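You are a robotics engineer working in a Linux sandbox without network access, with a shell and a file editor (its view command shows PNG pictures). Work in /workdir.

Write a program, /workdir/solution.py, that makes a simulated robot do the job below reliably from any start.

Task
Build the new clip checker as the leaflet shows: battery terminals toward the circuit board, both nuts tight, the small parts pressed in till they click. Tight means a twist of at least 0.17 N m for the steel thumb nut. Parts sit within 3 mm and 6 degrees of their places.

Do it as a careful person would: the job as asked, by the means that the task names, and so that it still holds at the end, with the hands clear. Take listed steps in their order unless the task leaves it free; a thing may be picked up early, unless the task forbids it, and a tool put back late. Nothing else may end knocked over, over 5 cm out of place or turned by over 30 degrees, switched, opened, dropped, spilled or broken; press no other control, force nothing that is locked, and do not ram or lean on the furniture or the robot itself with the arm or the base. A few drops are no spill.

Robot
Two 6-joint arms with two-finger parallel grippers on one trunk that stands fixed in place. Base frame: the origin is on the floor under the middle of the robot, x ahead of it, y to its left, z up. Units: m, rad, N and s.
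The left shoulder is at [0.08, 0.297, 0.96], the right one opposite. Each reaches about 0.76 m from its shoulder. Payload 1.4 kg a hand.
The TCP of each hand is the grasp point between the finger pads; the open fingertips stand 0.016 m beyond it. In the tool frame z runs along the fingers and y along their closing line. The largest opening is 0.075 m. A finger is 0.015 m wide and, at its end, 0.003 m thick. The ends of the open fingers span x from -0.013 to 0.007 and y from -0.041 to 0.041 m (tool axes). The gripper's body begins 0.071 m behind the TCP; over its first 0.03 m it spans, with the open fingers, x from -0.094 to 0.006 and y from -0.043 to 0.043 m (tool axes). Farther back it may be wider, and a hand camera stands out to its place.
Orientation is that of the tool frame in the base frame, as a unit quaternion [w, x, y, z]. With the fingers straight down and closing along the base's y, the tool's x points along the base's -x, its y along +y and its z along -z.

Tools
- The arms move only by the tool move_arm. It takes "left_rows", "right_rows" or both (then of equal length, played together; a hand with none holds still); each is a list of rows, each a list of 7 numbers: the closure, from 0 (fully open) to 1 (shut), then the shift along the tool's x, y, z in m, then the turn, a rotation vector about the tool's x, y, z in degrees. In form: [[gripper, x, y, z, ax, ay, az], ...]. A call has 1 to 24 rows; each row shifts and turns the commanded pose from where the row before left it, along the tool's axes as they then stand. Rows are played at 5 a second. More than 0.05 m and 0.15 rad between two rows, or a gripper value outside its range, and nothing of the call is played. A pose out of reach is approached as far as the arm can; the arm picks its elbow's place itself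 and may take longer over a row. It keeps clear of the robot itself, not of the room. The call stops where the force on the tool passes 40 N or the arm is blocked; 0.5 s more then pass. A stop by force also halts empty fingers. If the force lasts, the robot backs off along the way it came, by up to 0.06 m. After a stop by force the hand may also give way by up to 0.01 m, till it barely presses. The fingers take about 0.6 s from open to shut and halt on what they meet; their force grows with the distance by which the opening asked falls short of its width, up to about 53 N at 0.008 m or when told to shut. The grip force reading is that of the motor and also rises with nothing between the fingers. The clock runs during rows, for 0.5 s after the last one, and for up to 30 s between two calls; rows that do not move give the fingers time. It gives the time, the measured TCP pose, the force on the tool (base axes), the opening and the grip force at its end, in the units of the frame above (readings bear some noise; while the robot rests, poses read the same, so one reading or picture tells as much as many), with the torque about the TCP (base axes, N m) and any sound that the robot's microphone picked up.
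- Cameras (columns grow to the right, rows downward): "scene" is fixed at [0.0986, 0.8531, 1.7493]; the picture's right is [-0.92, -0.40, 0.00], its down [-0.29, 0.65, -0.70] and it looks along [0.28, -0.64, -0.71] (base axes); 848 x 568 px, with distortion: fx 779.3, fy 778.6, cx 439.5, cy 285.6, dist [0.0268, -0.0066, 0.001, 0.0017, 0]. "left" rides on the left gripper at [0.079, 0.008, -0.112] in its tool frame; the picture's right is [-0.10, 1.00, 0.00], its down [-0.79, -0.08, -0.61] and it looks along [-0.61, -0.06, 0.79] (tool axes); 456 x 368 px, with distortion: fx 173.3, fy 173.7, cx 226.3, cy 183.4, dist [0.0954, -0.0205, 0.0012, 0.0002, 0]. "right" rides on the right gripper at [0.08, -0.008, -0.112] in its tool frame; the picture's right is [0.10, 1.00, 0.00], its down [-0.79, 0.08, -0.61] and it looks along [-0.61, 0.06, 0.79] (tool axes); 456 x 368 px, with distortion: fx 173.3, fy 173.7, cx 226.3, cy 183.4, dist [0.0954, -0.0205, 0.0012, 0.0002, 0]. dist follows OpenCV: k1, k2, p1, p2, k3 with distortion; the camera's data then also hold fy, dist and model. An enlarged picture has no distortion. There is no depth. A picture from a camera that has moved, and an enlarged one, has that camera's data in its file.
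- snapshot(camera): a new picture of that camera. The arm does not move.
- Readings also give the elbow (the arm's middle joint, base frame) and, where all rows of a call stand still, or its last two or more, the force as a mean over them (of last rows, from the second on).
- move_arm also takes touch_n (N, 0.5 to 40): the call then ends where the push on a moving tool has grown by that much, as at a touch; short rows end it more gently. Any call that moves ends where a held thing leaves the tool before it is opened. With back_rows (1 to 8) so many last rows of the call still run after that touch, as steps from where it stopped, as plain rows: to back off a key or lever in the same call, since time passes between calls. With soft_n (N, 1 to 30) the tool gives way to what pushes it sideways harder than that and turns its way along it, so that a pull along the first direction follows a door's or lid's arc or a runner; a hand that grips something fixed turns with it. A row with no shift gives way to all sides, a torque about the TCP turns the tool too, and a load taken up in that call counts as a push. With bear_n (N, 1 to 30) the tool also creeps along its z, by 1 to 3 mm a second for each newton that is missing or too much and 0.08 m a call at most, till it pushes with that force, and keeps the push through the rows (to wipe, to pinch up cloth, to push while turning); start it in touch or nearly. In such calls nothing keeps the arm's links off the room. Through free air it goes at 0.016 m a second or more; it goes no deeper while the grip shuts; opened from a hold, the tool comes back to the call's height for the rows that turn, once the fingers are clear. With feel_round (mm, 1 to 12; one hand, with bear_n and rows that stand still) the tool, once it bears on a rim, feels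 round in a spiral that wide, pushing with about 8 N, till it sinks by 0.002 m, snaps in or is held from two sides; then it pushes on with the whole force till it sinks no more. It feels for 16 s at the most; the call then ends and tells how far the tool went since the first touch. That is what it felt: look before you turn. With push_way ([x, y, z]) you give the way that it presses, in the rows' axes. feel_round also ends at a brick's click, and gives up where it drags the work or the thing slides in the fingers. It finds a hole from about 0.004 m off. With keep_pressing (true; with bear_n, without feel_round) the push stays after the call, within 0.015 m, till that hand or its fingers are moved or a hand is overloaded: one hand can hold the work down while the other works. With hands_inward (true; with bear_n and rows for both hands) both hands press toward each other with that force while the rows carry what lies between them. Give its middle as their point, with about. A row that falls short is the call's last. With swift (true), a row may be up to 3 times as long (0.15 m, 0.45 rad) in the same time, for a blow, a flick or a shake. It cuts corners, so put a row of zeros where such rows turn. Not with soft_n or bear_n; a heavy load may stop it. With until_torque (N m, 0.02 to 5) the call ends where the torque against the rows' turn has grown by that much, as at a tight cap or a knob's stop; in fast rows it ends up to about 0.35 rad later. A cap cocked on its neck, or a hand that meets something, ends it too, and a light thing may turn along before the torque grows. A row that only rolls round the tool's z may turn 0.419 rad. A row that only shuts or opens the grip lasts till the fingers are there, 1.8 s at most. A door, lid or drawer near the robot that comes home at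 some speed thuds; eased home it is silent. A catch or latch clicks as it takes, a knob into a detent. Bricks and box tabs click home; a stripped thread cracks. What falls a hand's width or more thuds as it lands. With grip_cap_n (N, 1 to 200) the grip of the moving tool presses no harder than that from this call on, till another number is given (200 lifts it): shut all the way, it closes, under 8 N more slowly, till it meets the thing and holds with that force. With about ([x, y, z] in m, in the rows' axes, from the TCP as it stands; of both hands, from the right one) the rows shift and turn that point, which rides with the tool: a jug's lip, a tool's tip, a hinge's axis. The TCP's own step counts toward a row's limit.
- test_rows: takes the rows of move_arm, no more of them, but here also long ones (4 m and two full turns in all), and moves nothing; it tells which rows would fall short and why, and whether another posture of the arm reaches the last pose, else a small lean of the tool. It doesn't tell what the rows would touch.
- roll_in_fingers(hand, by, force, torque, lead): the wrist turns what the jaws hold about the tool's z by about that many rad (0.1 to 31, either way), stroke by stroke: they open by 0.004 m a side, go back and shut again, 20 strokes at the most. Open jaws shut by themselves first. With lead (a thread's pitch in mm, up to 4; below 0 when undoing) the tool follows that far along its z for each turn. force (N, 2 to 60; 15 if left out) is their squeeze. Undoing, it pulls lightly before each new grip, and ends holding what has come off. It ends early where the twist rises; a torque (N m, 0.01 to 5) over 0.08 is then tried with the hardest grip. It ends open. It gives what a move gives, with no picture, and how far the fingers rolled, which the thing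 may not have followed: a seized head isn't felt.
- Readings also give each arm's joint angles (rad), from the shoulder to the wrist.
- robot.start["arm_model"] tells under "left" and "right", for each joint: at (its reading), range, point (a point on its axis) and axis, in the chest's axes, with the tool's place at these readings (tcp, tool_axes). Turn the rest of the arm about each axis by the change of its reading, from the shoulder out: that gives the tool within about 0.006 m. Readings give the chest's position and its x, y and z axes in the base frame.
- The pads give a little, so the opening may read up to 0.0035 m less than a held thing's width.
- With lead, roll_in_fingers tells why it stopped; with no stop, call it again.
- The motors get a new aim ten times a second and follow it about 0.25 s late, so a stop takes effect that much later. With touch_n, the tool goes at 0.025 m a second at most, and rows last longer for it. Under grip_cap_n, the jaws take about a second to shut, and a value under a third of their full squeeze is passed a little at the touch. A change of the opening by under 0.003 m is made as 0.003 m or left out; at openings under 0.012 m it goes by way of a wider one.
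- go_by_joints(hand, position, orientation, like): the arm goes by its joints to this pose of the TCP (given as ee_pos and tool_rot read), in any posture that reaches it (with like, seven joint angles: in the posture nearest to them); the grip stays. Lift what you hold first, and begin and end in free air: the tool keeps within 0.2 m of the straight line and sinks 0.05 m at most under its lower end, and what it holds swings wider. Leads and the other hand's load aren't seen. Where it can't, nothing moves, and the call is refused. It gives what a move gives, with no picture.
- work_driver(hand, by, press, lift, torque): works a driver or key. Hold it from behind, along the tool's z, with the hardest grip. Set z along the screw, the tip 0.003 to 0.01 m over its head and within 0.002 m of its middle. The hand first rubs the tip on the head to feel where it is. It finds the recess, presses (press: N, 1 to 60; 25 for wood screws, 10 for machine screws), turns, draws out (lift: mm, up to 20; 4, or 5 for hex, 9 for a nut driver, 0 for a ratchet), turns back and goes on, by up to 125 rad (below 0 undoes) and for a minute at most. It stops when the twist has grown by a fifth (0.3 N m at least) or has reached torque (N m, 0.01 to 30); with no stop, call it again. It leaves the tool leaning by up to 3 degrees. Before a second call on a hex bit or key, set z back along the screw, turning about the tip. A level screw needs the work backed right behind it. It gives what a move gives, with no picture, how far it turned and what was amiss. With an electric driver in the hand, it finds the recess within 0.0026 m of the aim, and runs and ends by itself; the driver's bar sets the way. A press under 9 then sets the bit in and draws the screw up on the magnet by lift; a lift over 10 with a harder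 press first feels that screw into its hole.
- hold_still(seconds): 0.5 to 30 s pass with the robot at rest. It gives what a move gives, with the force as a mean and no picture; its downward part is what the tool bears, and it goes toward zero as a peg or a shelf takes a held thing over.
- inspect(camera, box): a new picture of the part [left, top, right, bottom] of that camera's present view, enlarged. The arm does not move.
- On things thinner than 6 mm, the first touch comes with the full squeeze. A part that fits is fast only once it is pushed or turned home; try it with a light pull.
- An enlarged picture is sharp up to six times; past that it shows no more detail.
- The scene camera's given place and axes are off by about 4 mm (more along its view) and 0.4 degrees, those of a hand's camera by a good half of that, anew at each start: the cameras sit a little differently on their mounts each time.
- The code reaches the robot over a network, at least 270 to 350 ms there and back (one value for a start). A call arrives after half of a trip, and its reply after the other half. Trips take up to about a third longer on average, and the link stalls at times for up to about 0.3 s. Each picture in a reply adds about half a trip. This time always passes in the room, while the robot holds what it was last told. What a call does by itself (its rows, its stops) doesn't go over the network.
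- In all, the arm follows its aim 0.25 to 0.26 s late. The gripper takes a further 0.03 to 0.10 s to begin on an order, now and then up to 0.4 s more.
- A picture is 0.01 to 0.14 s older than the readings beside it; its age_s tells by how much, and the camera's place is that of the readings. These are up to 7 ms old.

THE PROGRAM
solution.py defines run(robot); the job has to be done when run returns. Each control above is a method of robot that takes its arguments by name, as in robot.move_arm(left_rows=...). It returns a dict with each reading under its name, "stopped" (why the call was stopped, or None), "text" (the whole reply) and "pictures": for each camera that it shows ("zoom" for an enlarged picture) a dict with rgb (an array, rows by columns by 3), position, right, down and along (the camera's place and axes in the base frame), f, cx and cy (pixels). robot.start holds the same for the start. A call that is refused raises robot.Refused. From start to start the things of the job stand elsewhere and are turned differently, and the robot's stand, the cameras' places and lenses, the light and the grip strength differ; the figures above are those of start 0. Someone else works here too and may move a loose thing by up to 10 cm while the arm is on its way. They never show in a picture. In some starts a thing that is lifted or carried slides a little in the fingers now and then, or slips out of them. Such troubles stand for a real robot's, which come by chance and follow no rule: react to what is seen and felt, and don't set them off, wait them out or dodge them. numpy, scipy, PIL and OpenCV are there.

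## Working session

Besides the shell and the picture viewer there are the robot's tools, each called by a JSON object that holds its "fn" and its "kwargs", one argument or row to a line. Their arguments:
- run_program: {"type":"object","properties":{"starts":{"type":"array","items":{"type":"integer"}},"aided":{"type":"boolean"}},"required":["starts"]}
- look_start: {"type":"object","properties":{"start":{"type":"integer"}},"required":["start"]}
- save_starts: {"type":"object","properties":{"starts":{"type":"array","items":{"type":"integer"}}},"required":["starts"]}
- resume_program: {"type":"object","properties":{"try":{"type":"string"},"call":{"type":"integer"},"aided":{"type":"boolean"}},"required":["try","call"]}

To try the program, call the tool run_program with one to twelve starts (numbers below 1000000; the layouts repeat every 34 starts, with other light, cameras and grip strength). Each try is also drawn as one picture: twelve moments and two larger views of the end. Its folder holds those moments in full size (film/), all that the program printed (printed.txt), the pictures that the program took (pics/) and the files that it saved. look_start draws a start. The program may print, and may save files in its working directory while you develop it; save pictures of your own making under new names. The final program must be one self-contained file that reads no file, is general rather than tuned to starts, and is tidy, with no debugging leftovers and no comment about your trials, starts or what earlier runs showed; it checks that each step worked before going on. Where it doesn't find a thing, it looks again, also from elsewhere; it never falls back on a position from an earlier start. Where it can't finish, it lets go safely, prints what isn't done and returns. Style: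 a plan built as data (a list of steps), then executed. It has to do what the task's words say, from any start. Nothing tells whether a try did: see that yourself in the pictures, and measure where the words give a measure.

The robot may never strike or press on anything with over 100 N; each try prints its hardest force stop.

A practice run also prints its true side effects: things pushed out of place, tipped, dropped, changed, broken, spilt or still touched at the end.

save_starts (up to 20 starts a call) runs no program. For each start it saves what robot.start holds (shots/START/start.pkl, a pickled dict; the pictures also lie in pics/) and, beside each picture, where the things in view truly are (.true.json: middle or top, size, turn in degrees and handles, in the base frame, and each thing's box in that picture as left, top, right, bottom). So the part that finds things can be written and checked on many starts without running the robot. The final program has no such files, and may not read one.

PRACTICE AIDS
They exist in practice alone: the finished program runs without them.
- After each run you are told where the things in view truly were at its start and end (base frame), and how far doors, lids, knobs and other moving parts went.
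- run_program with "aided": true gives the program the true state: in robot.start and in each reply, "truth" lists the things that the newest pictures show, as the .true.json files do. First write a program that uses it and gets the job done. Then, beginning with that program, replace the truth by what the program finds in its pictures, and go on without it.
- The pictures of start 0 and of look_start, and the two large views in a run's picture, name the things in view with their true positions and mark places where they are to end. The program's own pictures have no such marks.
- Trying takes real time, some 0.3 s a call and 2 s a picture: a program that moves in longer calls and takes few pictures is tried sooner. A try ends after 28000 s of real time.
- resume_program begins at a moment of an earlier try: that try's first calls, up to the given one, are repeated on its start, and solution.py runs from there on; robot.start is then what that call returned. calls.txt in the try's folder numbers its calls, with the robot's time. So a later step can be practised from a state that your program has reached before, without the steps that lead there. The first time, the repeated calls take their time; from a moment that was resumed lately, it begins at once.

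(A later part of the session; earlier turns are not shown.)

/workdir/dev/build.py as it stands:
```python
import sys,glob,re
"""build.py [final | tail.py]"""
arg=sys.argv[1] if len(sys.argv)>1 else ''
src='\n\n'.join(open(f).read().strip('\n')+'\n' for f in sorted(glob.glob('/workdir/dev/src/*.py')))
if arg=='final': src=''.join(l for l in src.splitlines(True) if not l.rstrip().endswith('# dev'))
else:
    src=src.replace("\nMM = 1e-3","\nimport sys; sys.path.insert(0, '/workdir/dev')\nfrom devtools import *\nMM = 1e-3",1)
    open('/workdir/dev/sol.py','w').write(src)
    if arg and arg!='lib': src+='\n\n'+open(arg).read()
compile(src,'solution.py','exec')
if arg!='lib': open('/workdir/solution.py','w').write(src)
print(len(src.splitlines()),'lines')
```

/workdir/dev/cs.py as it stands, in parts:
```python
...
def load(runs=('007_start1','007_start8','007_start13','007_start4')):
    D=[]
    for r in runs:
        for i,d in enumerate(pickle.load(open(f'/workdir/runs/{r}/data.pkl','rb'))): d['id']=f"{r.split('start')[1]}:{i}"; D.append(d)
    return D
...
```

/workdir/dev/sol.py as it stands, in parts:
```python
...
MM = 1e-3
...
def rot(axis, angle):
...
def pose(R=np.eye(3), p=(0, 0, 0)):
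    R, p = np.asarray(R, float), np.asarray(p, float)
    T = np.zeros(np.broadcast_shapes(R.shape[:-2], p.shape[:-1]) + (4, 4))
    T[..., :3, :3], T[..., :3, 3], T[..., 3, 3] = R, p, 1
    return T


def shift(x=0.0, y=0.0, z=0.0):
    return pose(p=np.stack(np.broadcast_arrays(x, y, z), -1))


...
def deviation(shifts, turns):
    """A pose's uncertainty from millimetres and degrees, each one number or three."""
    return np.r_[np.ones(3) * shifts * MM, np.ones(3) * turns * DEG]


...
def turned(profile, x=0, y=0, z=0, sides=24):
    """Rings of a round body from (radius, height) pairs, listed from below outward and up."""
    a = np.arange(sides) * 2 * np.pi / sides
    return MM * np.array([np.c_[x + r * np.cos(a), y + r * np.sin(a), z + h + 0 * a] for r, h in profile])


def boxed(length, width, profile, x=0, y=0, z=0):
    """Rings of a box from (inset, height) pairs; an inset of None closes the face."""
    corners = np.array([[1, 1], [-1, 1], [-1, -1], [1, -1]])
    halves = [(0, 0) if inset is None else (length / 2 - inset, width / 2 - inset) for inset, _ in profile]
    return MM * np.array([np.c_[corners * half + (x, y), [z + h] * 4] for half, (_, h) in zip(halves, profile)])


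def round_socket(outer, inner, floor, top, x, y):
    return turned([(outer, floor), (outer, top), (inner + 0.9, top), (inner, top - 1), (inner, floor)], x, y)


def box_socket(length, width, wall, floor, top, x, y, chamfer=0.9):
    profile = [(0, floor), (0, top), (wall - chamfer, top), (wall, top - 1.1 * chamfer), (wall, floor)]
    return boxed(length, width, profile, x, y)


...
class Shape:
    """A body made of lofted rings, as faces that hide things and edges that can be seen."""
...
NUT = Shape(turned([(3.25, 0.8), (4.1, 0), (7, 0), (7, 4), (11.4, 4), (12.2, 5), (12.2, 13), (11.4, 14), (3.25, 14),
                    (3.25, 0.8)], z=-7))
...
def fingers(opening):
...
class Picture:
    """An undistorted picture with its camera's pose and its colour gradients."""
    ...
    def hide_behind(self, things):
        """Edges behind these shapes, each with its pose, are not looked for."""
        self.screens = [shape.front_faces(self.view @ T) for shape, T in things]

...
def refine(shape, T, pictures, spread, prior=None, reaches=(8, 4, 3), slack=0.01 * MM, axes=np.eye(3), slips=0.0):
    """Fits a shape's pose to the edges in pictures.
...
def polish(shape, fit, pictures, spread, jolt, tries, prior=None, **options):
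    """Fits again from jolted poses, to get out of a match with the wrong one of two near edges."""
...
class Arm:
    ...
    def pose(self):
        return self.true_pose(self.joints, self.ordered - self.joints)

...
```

{"fn": "resume_program", "kwargs": {
  "try": "026_start8",
  "call": 359,
  "aided": true
}}

```text
start 8: the program ran to its end; ended at 980 s after 175 calls; force stops 0; side effects: none; picture: runs/027_start8/film.png
truly, at the start (base frame, m): ballast block middle [0.245, 0.074, 0.754], turned -4.0 degrees; block battery middle [0.303, 0.143, 0.758], turned 65.0 degrees; circuit board middle [0.497, -0.008, 0.759], turned -90.0 degrees; checker panel middle [0.45, 0.336, 0.757], turned 0.0 degrees; plug-in relay middle [0.356, 0.001, 0.759], turned 149.0 degrees; buzzer middle [0.589, -0.124, 0.748], turned -95.0 degrees; test nest middle [0.544, 0.113, 0.761], turned 92.0 degrees; rocker unit middle [0.349, 0.145, 0.759], turned -90.0 degrees; test key top middle [0.247, 0.027, 0.748], turned -76.0 degrees; orange lamp lens middle [0.285, -0.047, 0.757], turned 92.0 degrees; green lamp lens middle [0.586, 0.054, 0.747], turned -51.0 degrees; red lamp lens middle [0.243, -0.061, 0.747], turned -105.0 degrees; steel thumb nut middle [0.265, 0.245, 0.757], turned -105.0 degrees; steel thumb nut middle [0.29, 0.417, 0.747], turned 24.0 degrees; orange t-shirt middle [0.41, 0.501, 0.77], its own corners (two of the hem, then the upper outer ends) [[0.357, 0.483, 0.741], [0.369, 0.546, 0.741], [0.398, 0.598, 0.741], [0.456, 0.48, 0.745]], the middle of its top edge [0.4, 0.554, 0.771], 21% lying open; assembly board middle [0.412, 0.13, 0.751], turned -90.0 degrees
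truly, at the end (base frame, m): ballast block middle [0.483, 0.164, 0.762], turned -90.0 degrees; block battery middle [0.431, 0.164, 0.762], turned -90.0 degrees; circuit board middle [0.458, 0.1, 0.769], turned -90.0 degrees; checker panel middle [0.458, 0.13, 0.795], turned -90.0 degrees; plug-in relay middle [0.479, 0.086, 0.771], turned 90.0 degrees; buzzer middle [0.444, 0.086, 0.77], turned 96.0 degrees; test nest middle [0.544, 0.113, 0.761], turned 92.0 degrees; rocker unit middle [0.349, 0.145, 0.759], turned -90.0 degrees; test key top middle [0.247, 0.027, 0.748], turned -76.0 degrees; orange lamp lens middle [0.285, -0.046, 0.757], turned 92.0 degrees; green lamp lens middle [0.586, 0.054, 0.747], turned -51.0 degrees; red lamp lens middle [0.243, -0.061, 0.747], turned -105.0 degrees; steel thumb nut middle [0.469, 0.201, 0.799], turned -170.0 degrees; steel thumb nut middle [0.29, 0.417, 0.747], turned 24.0 degrees; checker case middle [0.457, 0.131, 0.777], turned -90.0 degrees; assembly board middle [0.412, 0.13, 0.751], turned -90.0 degrees
truly, parts that move: sample box lid flap turns from 90 (shut) to 0 (open) degrees: 0 at the start, 0 to 0 on the way, 0 at the end
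```

```bash
cd /workdir; cut -c1-260 $(ls -d runs/027*)/log.txt | head -120
```

```text
[0s c359] ROUTE left 1.1111 True
[568s c362] fit1 sight nut pics [1] share 0.58 len 212 at [267.5 245.8 757. ] tilt 0.7 moved [-0.5   1.46  0.19  0.17  0.63  0.85]
[581s c371]   at grip: miss [-1.03 -0.04 -0.63 -0.01  0.11  0.1 ] F [ 0.4 -1.3 -1.6]
[584s c372]   shut: opening 22.6 of 24.4 moved [-0.    0.17 -0.26 -0.05  0.06 -0.03] grip force 31.0
[587s c374] fit2 held nut pics [2] share 0.56 len 183 at [268.9 245.6 791.9] tilt 0.4 moved [-0.01  0.16  0.26  0.09 -0.69 -0.8 ] opening 0.0226
[592s c376] fit3 held nut pics [3] share 0.67 len 181 at [473.4 199.5 833.4] tilt 0.4 moved [-0.17  0.    0.23 -0.11 -0.1  -0.78] opening 0.0226
[592s c377] fit4 case pics [4] share 0.47 len 1415 at [462.6 129.3 749.8] tilt 1.0 moved [ 0.63  0.76  0.08  0.98 -0.13 -0.11]
[597s c379] fit5 held nut pics [5] share 0.66 len 182 at [471.8 198.2 815.5] tilt 1.0 moved [-0.    0.01 -0.01 -0.12 -0.05 -0.24] opening 0.0226
[597s c380] fit6 case pics [6] share 0.48 len 1382 at [462.4 129.7 749.3] tilt 1.1 moved [ 0.48  1.16 -0.43  1.05 -0.22 -0.1 ]
[604s c386]     lower [ 0.9  -0.21 16.33] lag -1.2516 F [ 2.6  0.8 -0.9]
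[605s c387]     lower [-1.13 -1.02 14.69] lag -1.363 F [-8.7  3.7 -1. ]
[606s c388]     lower [-0.43  0.16 14.77] lag 0.2684 F [-4.3  1.   0.2]
[607s c389]     lower [ 1.92 -1.99 14.14] lag 1.5319 F [ 7.2 -2.8 -0.6]
[608s c390]     lower [-0.77  0.49 11.71] lag 0.7577 F [-3.1  1.1 -1.3]
[609s c391]     lower [-0.44  0.52 11.68] lag 2.2839 F [-2.   1.   0.3]
[610s c392]     lower [-0.47  0.74 11.26] lag 3.3782 F [-1.3  0.4  1.6]
[611s c393]     lower [-0.24  0.69 10.66] lag 4.2901 F [-2.5  1.3  1.3]
[612s c394]     lower [0.14 0.76 9.08] lag 4.2107 F [-1.4  0.3  0.6]
[613s c395]     lower [-0.28  0.61  6.46] lag 3.1014 F [-1.1  0.2  1.3]
[614s c396]     lower [-0.12  0.45  6.31] lag 4.4542 F [-0.9  0.8  1.4]
[615s c397]     lower [0.05 1.15 6.31] lag 5.9559 F [ 3.9 -1.8  1.4]
[616s c398]     lower [-0.16  0.71  6.26] lag 7.4132 F [ 2.8 -1.   2.6]
[616s c399] fit7 held nut pics [7] share 0.61 len 182 at [474.3 199.6 803.8] tilt 0.1 moved [ 0.12 -0.01  0.09  0.   -1.37 -0.28] opening 0.0226
[616s c400] fit8 case pics [8] share 0.47 len 1406 at [463.  129.4 749.7] tilt 0.6 moved [ 1.03  0.86 -0.02  0.56 -0.23  0.03]
[616s c400]   lowered 6.2644 by picture [-0.73 -0.51  6.35 -0.19 -0.65 -0.  ]
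[616s c400] truth [([0.469, 0.2, 0.805], -160.0, 0)]
[619s c401] bear 3 [-0.38  0.26  6.12]
[624s c405] fit9 sight nut pics [9] share 0.59 len 210 at [474.4 199.2 805.7] tilt 0.5 moved [ 0.28  0.65  1.33 -0.02 -0.49  0.1 ]
[624s c405] truth [([0.469, 0.2, 0.805], -160.0, 0)]
[624s c405] strokes [(65, 0.5, 'l', -20), (75, 0.5, 'l', -15), (95, 0.6, 'l', -10), (185, 0.8, 'l', -5), (185, 0.7, 'l', 0), (185, 0.8, 'l', 5), (185, 0.8, 'l', 10), (185, 0.8, 'l', 15), (185, 1.0, 'l', 20), (185, 1.2, 'l', 25), (185, 1.3, 'l', 30), (185, 1.6,
[624s c405] stroke left 0 37
[635s c409] fit10 sight nut pics [10] share 0.63 len 210 at [475.1 198.5 805.3] tilt 0.5 moved [ 0.98 -0.09  0.98 -0.52  0.11  0.24]
[652s c414] stroke 0 w 22.4 22.1 miss [-0.79  0.95 -1.99  0.03  0.46  0.74] F [ 1.5  0.1 -1.4] M [-0.01 -0.27  0.04]
[663s c418] fit11 sight nut pics [11] share 0.63 len 200 at [474.8 198.6 804.6] tilt 0.3 moved [-0.23  0.18 -0.69 -0.22 -0.17 -3.37]
[663s c418] truth [([0.469, 0.2, 0.804], 23.0, 0)] height 7.9456
[675s c421] stroke 1 w 22.1 22.1 miss [-0.2   1.49 -0.25  0.27  0.48  0.75] F [ 1.4 -0.7  0.7] M [-0.03 -0.2   0.03]
[685s c425] fit12 sight nut pics [12] share 0.62 len 199 at [474.6 199.3 803.8] tilt 0.2 moved [-0.47  0.87 -0.81 -0.2  -0.03 -3.17]
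[685s c425] truth [([0.469, 0.201, 0.804], -156.0, 0)] height 7.1383
[697s c428] stroke 2 w 22.4 22.1 miss [-0.02  2.26  0.72  0.38  0.82  0.74] F [ 1.5 -0.8  0.7] M [-0.02 -0.25  0.03]
[708s c433] fit13 sight nut pics [13] share 0.64 len 201 at [474.7 199.1 803.5] tilt 0.2 moved [-0.35  0.6  -0.34 -0.22 -0.06  0.16]
[708s c433] truth [([0.469, 0.201, 0.803], 24.0, 0)] height 6.796
[720s c436] stroke 3 w 22.4 22.1 miss [-0.37  1.89  0.37  0.11  0.69  0.46] F [ 1.7 -0.2  0. ] M [-0.04  0.01  0.05]
[732s c442] fit14 sight nut pics [14] share 0.64 len 200 at [474.8 199.3 803.2] tilt 0.3 moved [-0.24  0.84 -0.29 -0.3  -0.02 -3.2 ]
[732s c442] truth [([0.47, 0.201, 0.803], -156.0, 0)] height 6.5091
[745s c445] stroke 4 w 22.1 22.1 miss [ 0.3   3.6  -0.76  0.29  0.87  0.42] F [ 8.5 -4.8  0.9] M [ 0.22 -0.06  0.07]
[757s c451] fit15 sight nut pics [15] share 0.66 len 200 at [474.7 198.7 802.4] tilt 0.2 moved [-0.41  0.27 -0.79 -0.24 -0.05  3.67]
[757s c451] truth [([0.47, 0.201, 0.802], 23.0, 0)] height 5.7182
[769s c454] stroke 5 w 22.1 22.1 miss [0.24 2.39 0.35 0.18 0.87 0.43] F [ 0.7 -0.8 -0.2] M [ 0.04 -0.22  0.02]
[781s c460] fit16 sight nut pics [16] share 0.65 len 200 at [474.7 198.8 802. ] tilt 0.3 moved [-0.39  0.32 -0.41 -0.3  -0.04  0.23]
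[781s c460] truth [([0.47, 0.201, 0.802], -157.0, 0)] height 5.3108
[793s c463] stroke 6 w 22.1 22.1 miss [ 0.41  2.35 -0.77  0.15  1.08  0.59] F [ 2.5 -1.3  0.1] M [ 0.   -0.31  0.06]
[805s c469] fit17 sight nut pics [17] share 0.64 len 200 at [474.4 198.8 801.4] tilt 0.3 moved [-0.65  0.38 -0.66 -0.32  0.03  0.77]
[805s c469] truth [([0.47, 0.201, 0.801], 23.0, 0)] height 4.6557
[817s c472] stroke 7 w 22.1 22.1 miss [ 0.23  2.04 -0.45  0.03  0.95  0.21] F [-0.3 -0.6 -0.6] M [ 0.07 -0.24  0.09]
[830s c479] fit18 sight nut pics [18] share 0.65 len 201 at [474.4 197.9 801.1] tilt 0.4 moved [-0.71 -0.54 -0.22 -0.39  0.01  1.09]
[830s c479] truth [([0.47, 0.201, 0.801], -157.0, 0)] height 4.439
[843s c482] stroke 8 w 22.1 22.1 miss [ 0.36  2.18 -1.05  0.13  1.06  0.14] F [ 1.4 -0.8 -0.1] M [ 0.1  -0.19  0.  ]
[856s c489] fit19 sight nut pics [19] share 0.66 len 201 at [474.6 198.  800.5] tilt 0.3 moved [-0.48 -0.44 -0.6  -0.29  0.03  0.88]
[856s c489] truth [([0.47, 0.201, 0.8], 23.0, 0)] height 3.8344
[869s c492] stroke 9 w 22.1 22.1 miss [ 0.42  2.24 -0.46  0.2   1.29 -0.26] F [ 0.  -0.5  0.4] M [-0.02 -0.18  0.08]
[882s c499] fit20 sight nut pics [20] share 0.64 len 201 at [474.7 198.1 800.1] tilt 0.4 moved [-0.38 -0.33 -0.42 -0.34 -0.1   0.45]
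[882s c499] truth [([0.47, 0.201, 0.8], -157.0, 0)] height 3.4149
[895s c502] stroke 10 w 22.1 22.4 miss [ 0.41  2.37 -0.79  0.04  1.38 -0.28] F [ 1.3 -0.7  0.9] M [ 0.07 -0.08  0.06]
[908s c509] fit21 sight nut pics [21] share 0.67 len 203 at [474.6 199.1 799.2] tilt 0.4 moved [-0.43  0.59 -0.94 -0.36 -0.07  3.05]
[908s c509] truth [([0.47, 0.201, 0.799], 22.0, 0)] height 2.4798
[921s c512] stroke 11 w 22.1 22.1 miss [ 0.61  2.6   0.68  0.16  1.39 -0.12] F [ 2.5 -1.8 -0.2] M [ 0.11 -0.12  0.1 ]
[934s c519] fit22 sight nut pics [22] share 0.66 len 201 at [474.6 197.8 799. ] tilt 0.3 moved [-0.5  -0.68 -0.2  -0.32 -0.06  3.13]
[934s c519] truth [([0.47, 0.201, 0.799], -157.0, 0)] height 2.2755
[939s c521]   TEXT ['stopped in row 4 (left hand): the torque grew by the amount asked; the commanded pose is now the measured one'] stopped in row 4 (left hand): the torque grew by the amount asked; the commanded pose is now the measured one
[939s c521] STOP the left arm was stopped: stopped in row 4 (left hand): the torque grew by the amount asked; the commanded pose is now the measured one
[939s c521] stroke 12 w 22.1 22.1 miss [ -0.31  -2.     0.13   1.34  -0.27 168.12] F [ 2.9 -0.2 -0.7] M [-0.03 -0.22 -0.06]
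[955s c526] fit23 sight nut pics [23] share 0.65 len 198 at [474.2 198.9 798.8] tilt 0.3 moved [-0.82  0.46 -0.2  -0.29  0.14 -2.25]
[955s c526] truth [([0.469, 0.201, 0.799], -169.0, 0)] height 2.0749
[960s c528]   TEXT ['stopped in row 5 (left hand): the torque grew by the amount asked; the commanded pose is now the measured one'] stopped in row 5 (left hand): the torque grew by the amount asked; the commanded pose is now the measured one
[960s c528] STOP the left arm was stopped: stopped in row 5 (left hand): the torque grew by the amount asked; the commanded pose is now the measured one
[960s c528] stroke 13 w 23.4 22.1 miss [ -0.52  -1.83  -2.49   0.56  -0.39 167.01] F [2.2 0.4 0.4] M [-0.07 -0.33 -0.08]
[977s c533] fit24 sight nut pics [24] share 0.67 len 197 at [474.7 199.2 798.9] tilt 0.3 moved [-0.37  0.73  0.09 -0.32 -0.02  3.61]
[977s c533] truth [([0.469, 0.201, 0.799], -170.0, 0)] height 2.1657
```

```bash
cd /workdir/dev
python3 build.py lib; cat > t35.py <<'E'
from sol import *
import pickle
def pic(run,n):
    d=pickle.load(open(f'/workdir/runs/{run}/seen/{n}.pkl','rb')); p=Picture(d['rgb'],d['f'],d['centre'],d['camera'],d['white']); p.hide_behind([(fingers(d['opening']),d['tool'])]); return p
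def panel(t,s,n): return Shape(boxed(160,120,[(None,0),(0,0),(0,t),(None,t)]),*[turned([(3.55,t),(3.55,0)],x,12) for x in (-70,70)],box_socket(37.8,35.7,3.45,t,t+n,-25,18),box_socket(28.75,21.65,2.9,t,t+s,-35,-37),*[round_socket(10.4,7.45,t,t+s,22,y) for y in (40,12,-16)],round_socket(12.45,9.45,t,t+s,19,-43))
def board(t,s,n): return Shape(boxed(56,88,[(None,0),(0,0),(0,t),(None,t)]),turned([(3.4,t),(3.4,0)],-16,36),turned([(3.4,t),(3.4,0)],12,-36),boxed(14.8,21.8,[(0,t),(0,t+n),(None,t+n)],-13.6,0),box_socket(19.8,23.8,1.95,t,t+s,14,21),round_socket(11.5,8.45,t,t+s,14,-14.1))
R=rot(2,-np.pi/2)
for name,f,base,items in (('panel',panel,(3,5,11),[(65,(461.2,129.8,821.6)),(67,(460.8,128.7,806.1)),(71,(462.7,127.9,787.7))]),('board',board,(1.6,5,16.6),[(27,(461.8,96,796.4)),(29,(460.7,99,771)),(33,(463,96.9,759.1))])):
    ps=[(pic('026_start8',n),pose(R,np.array(p)*MM)) for n,p in items]
    for i in range(3):
        out=[]
        for d in (-1,-0.5,0,0.5,1,1.5):
            v=list(base); v[i]+=d; sh=f(*v); w=0
            for p,T in ps:
                T0=shift(z=-(d*MM if i==0 else 0))@T
                fit=polish(sh,refine(sh,T0,[p],deviation(3,2)),[p],deviation(3,2),deviation(.5,.3),3); w+=fit.share/len(ps)
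            out.append(f'{v[i]:.1f}:{w:.3f}')
        print(name,i,*out)
E
python3 t35.py
```

```text
1589 lines
panel 0 2.0:0.579 2.5:0.575 3.0:0.573 3.5:0.574 4.0:0.568 4.5:0.563
panel 1 4.0:0.546 4.5:0.563 5.0:0.573 5.5:0.568 6.0:0.551 6.5:0.531
panel 2 10.0:0.547 10.5:0.568 11.0:0.573 11.5:0.573 12.0:0.568 12.5:0.559
board 0 0.6:0.590 1.1:0.584 1.6:0.610 2.1:0.610 2.6:0.606 3.1:0.588
board 1 4.0:0.513 4.5:0.565 5.0:0.610 5.5:0.593 6.0:0.531 6.5:0.507
board 2 15.6:0.588 16.1:0.605 16.6:0.610 17.1:0.600 17.6:0.599 18.1:0.588
```

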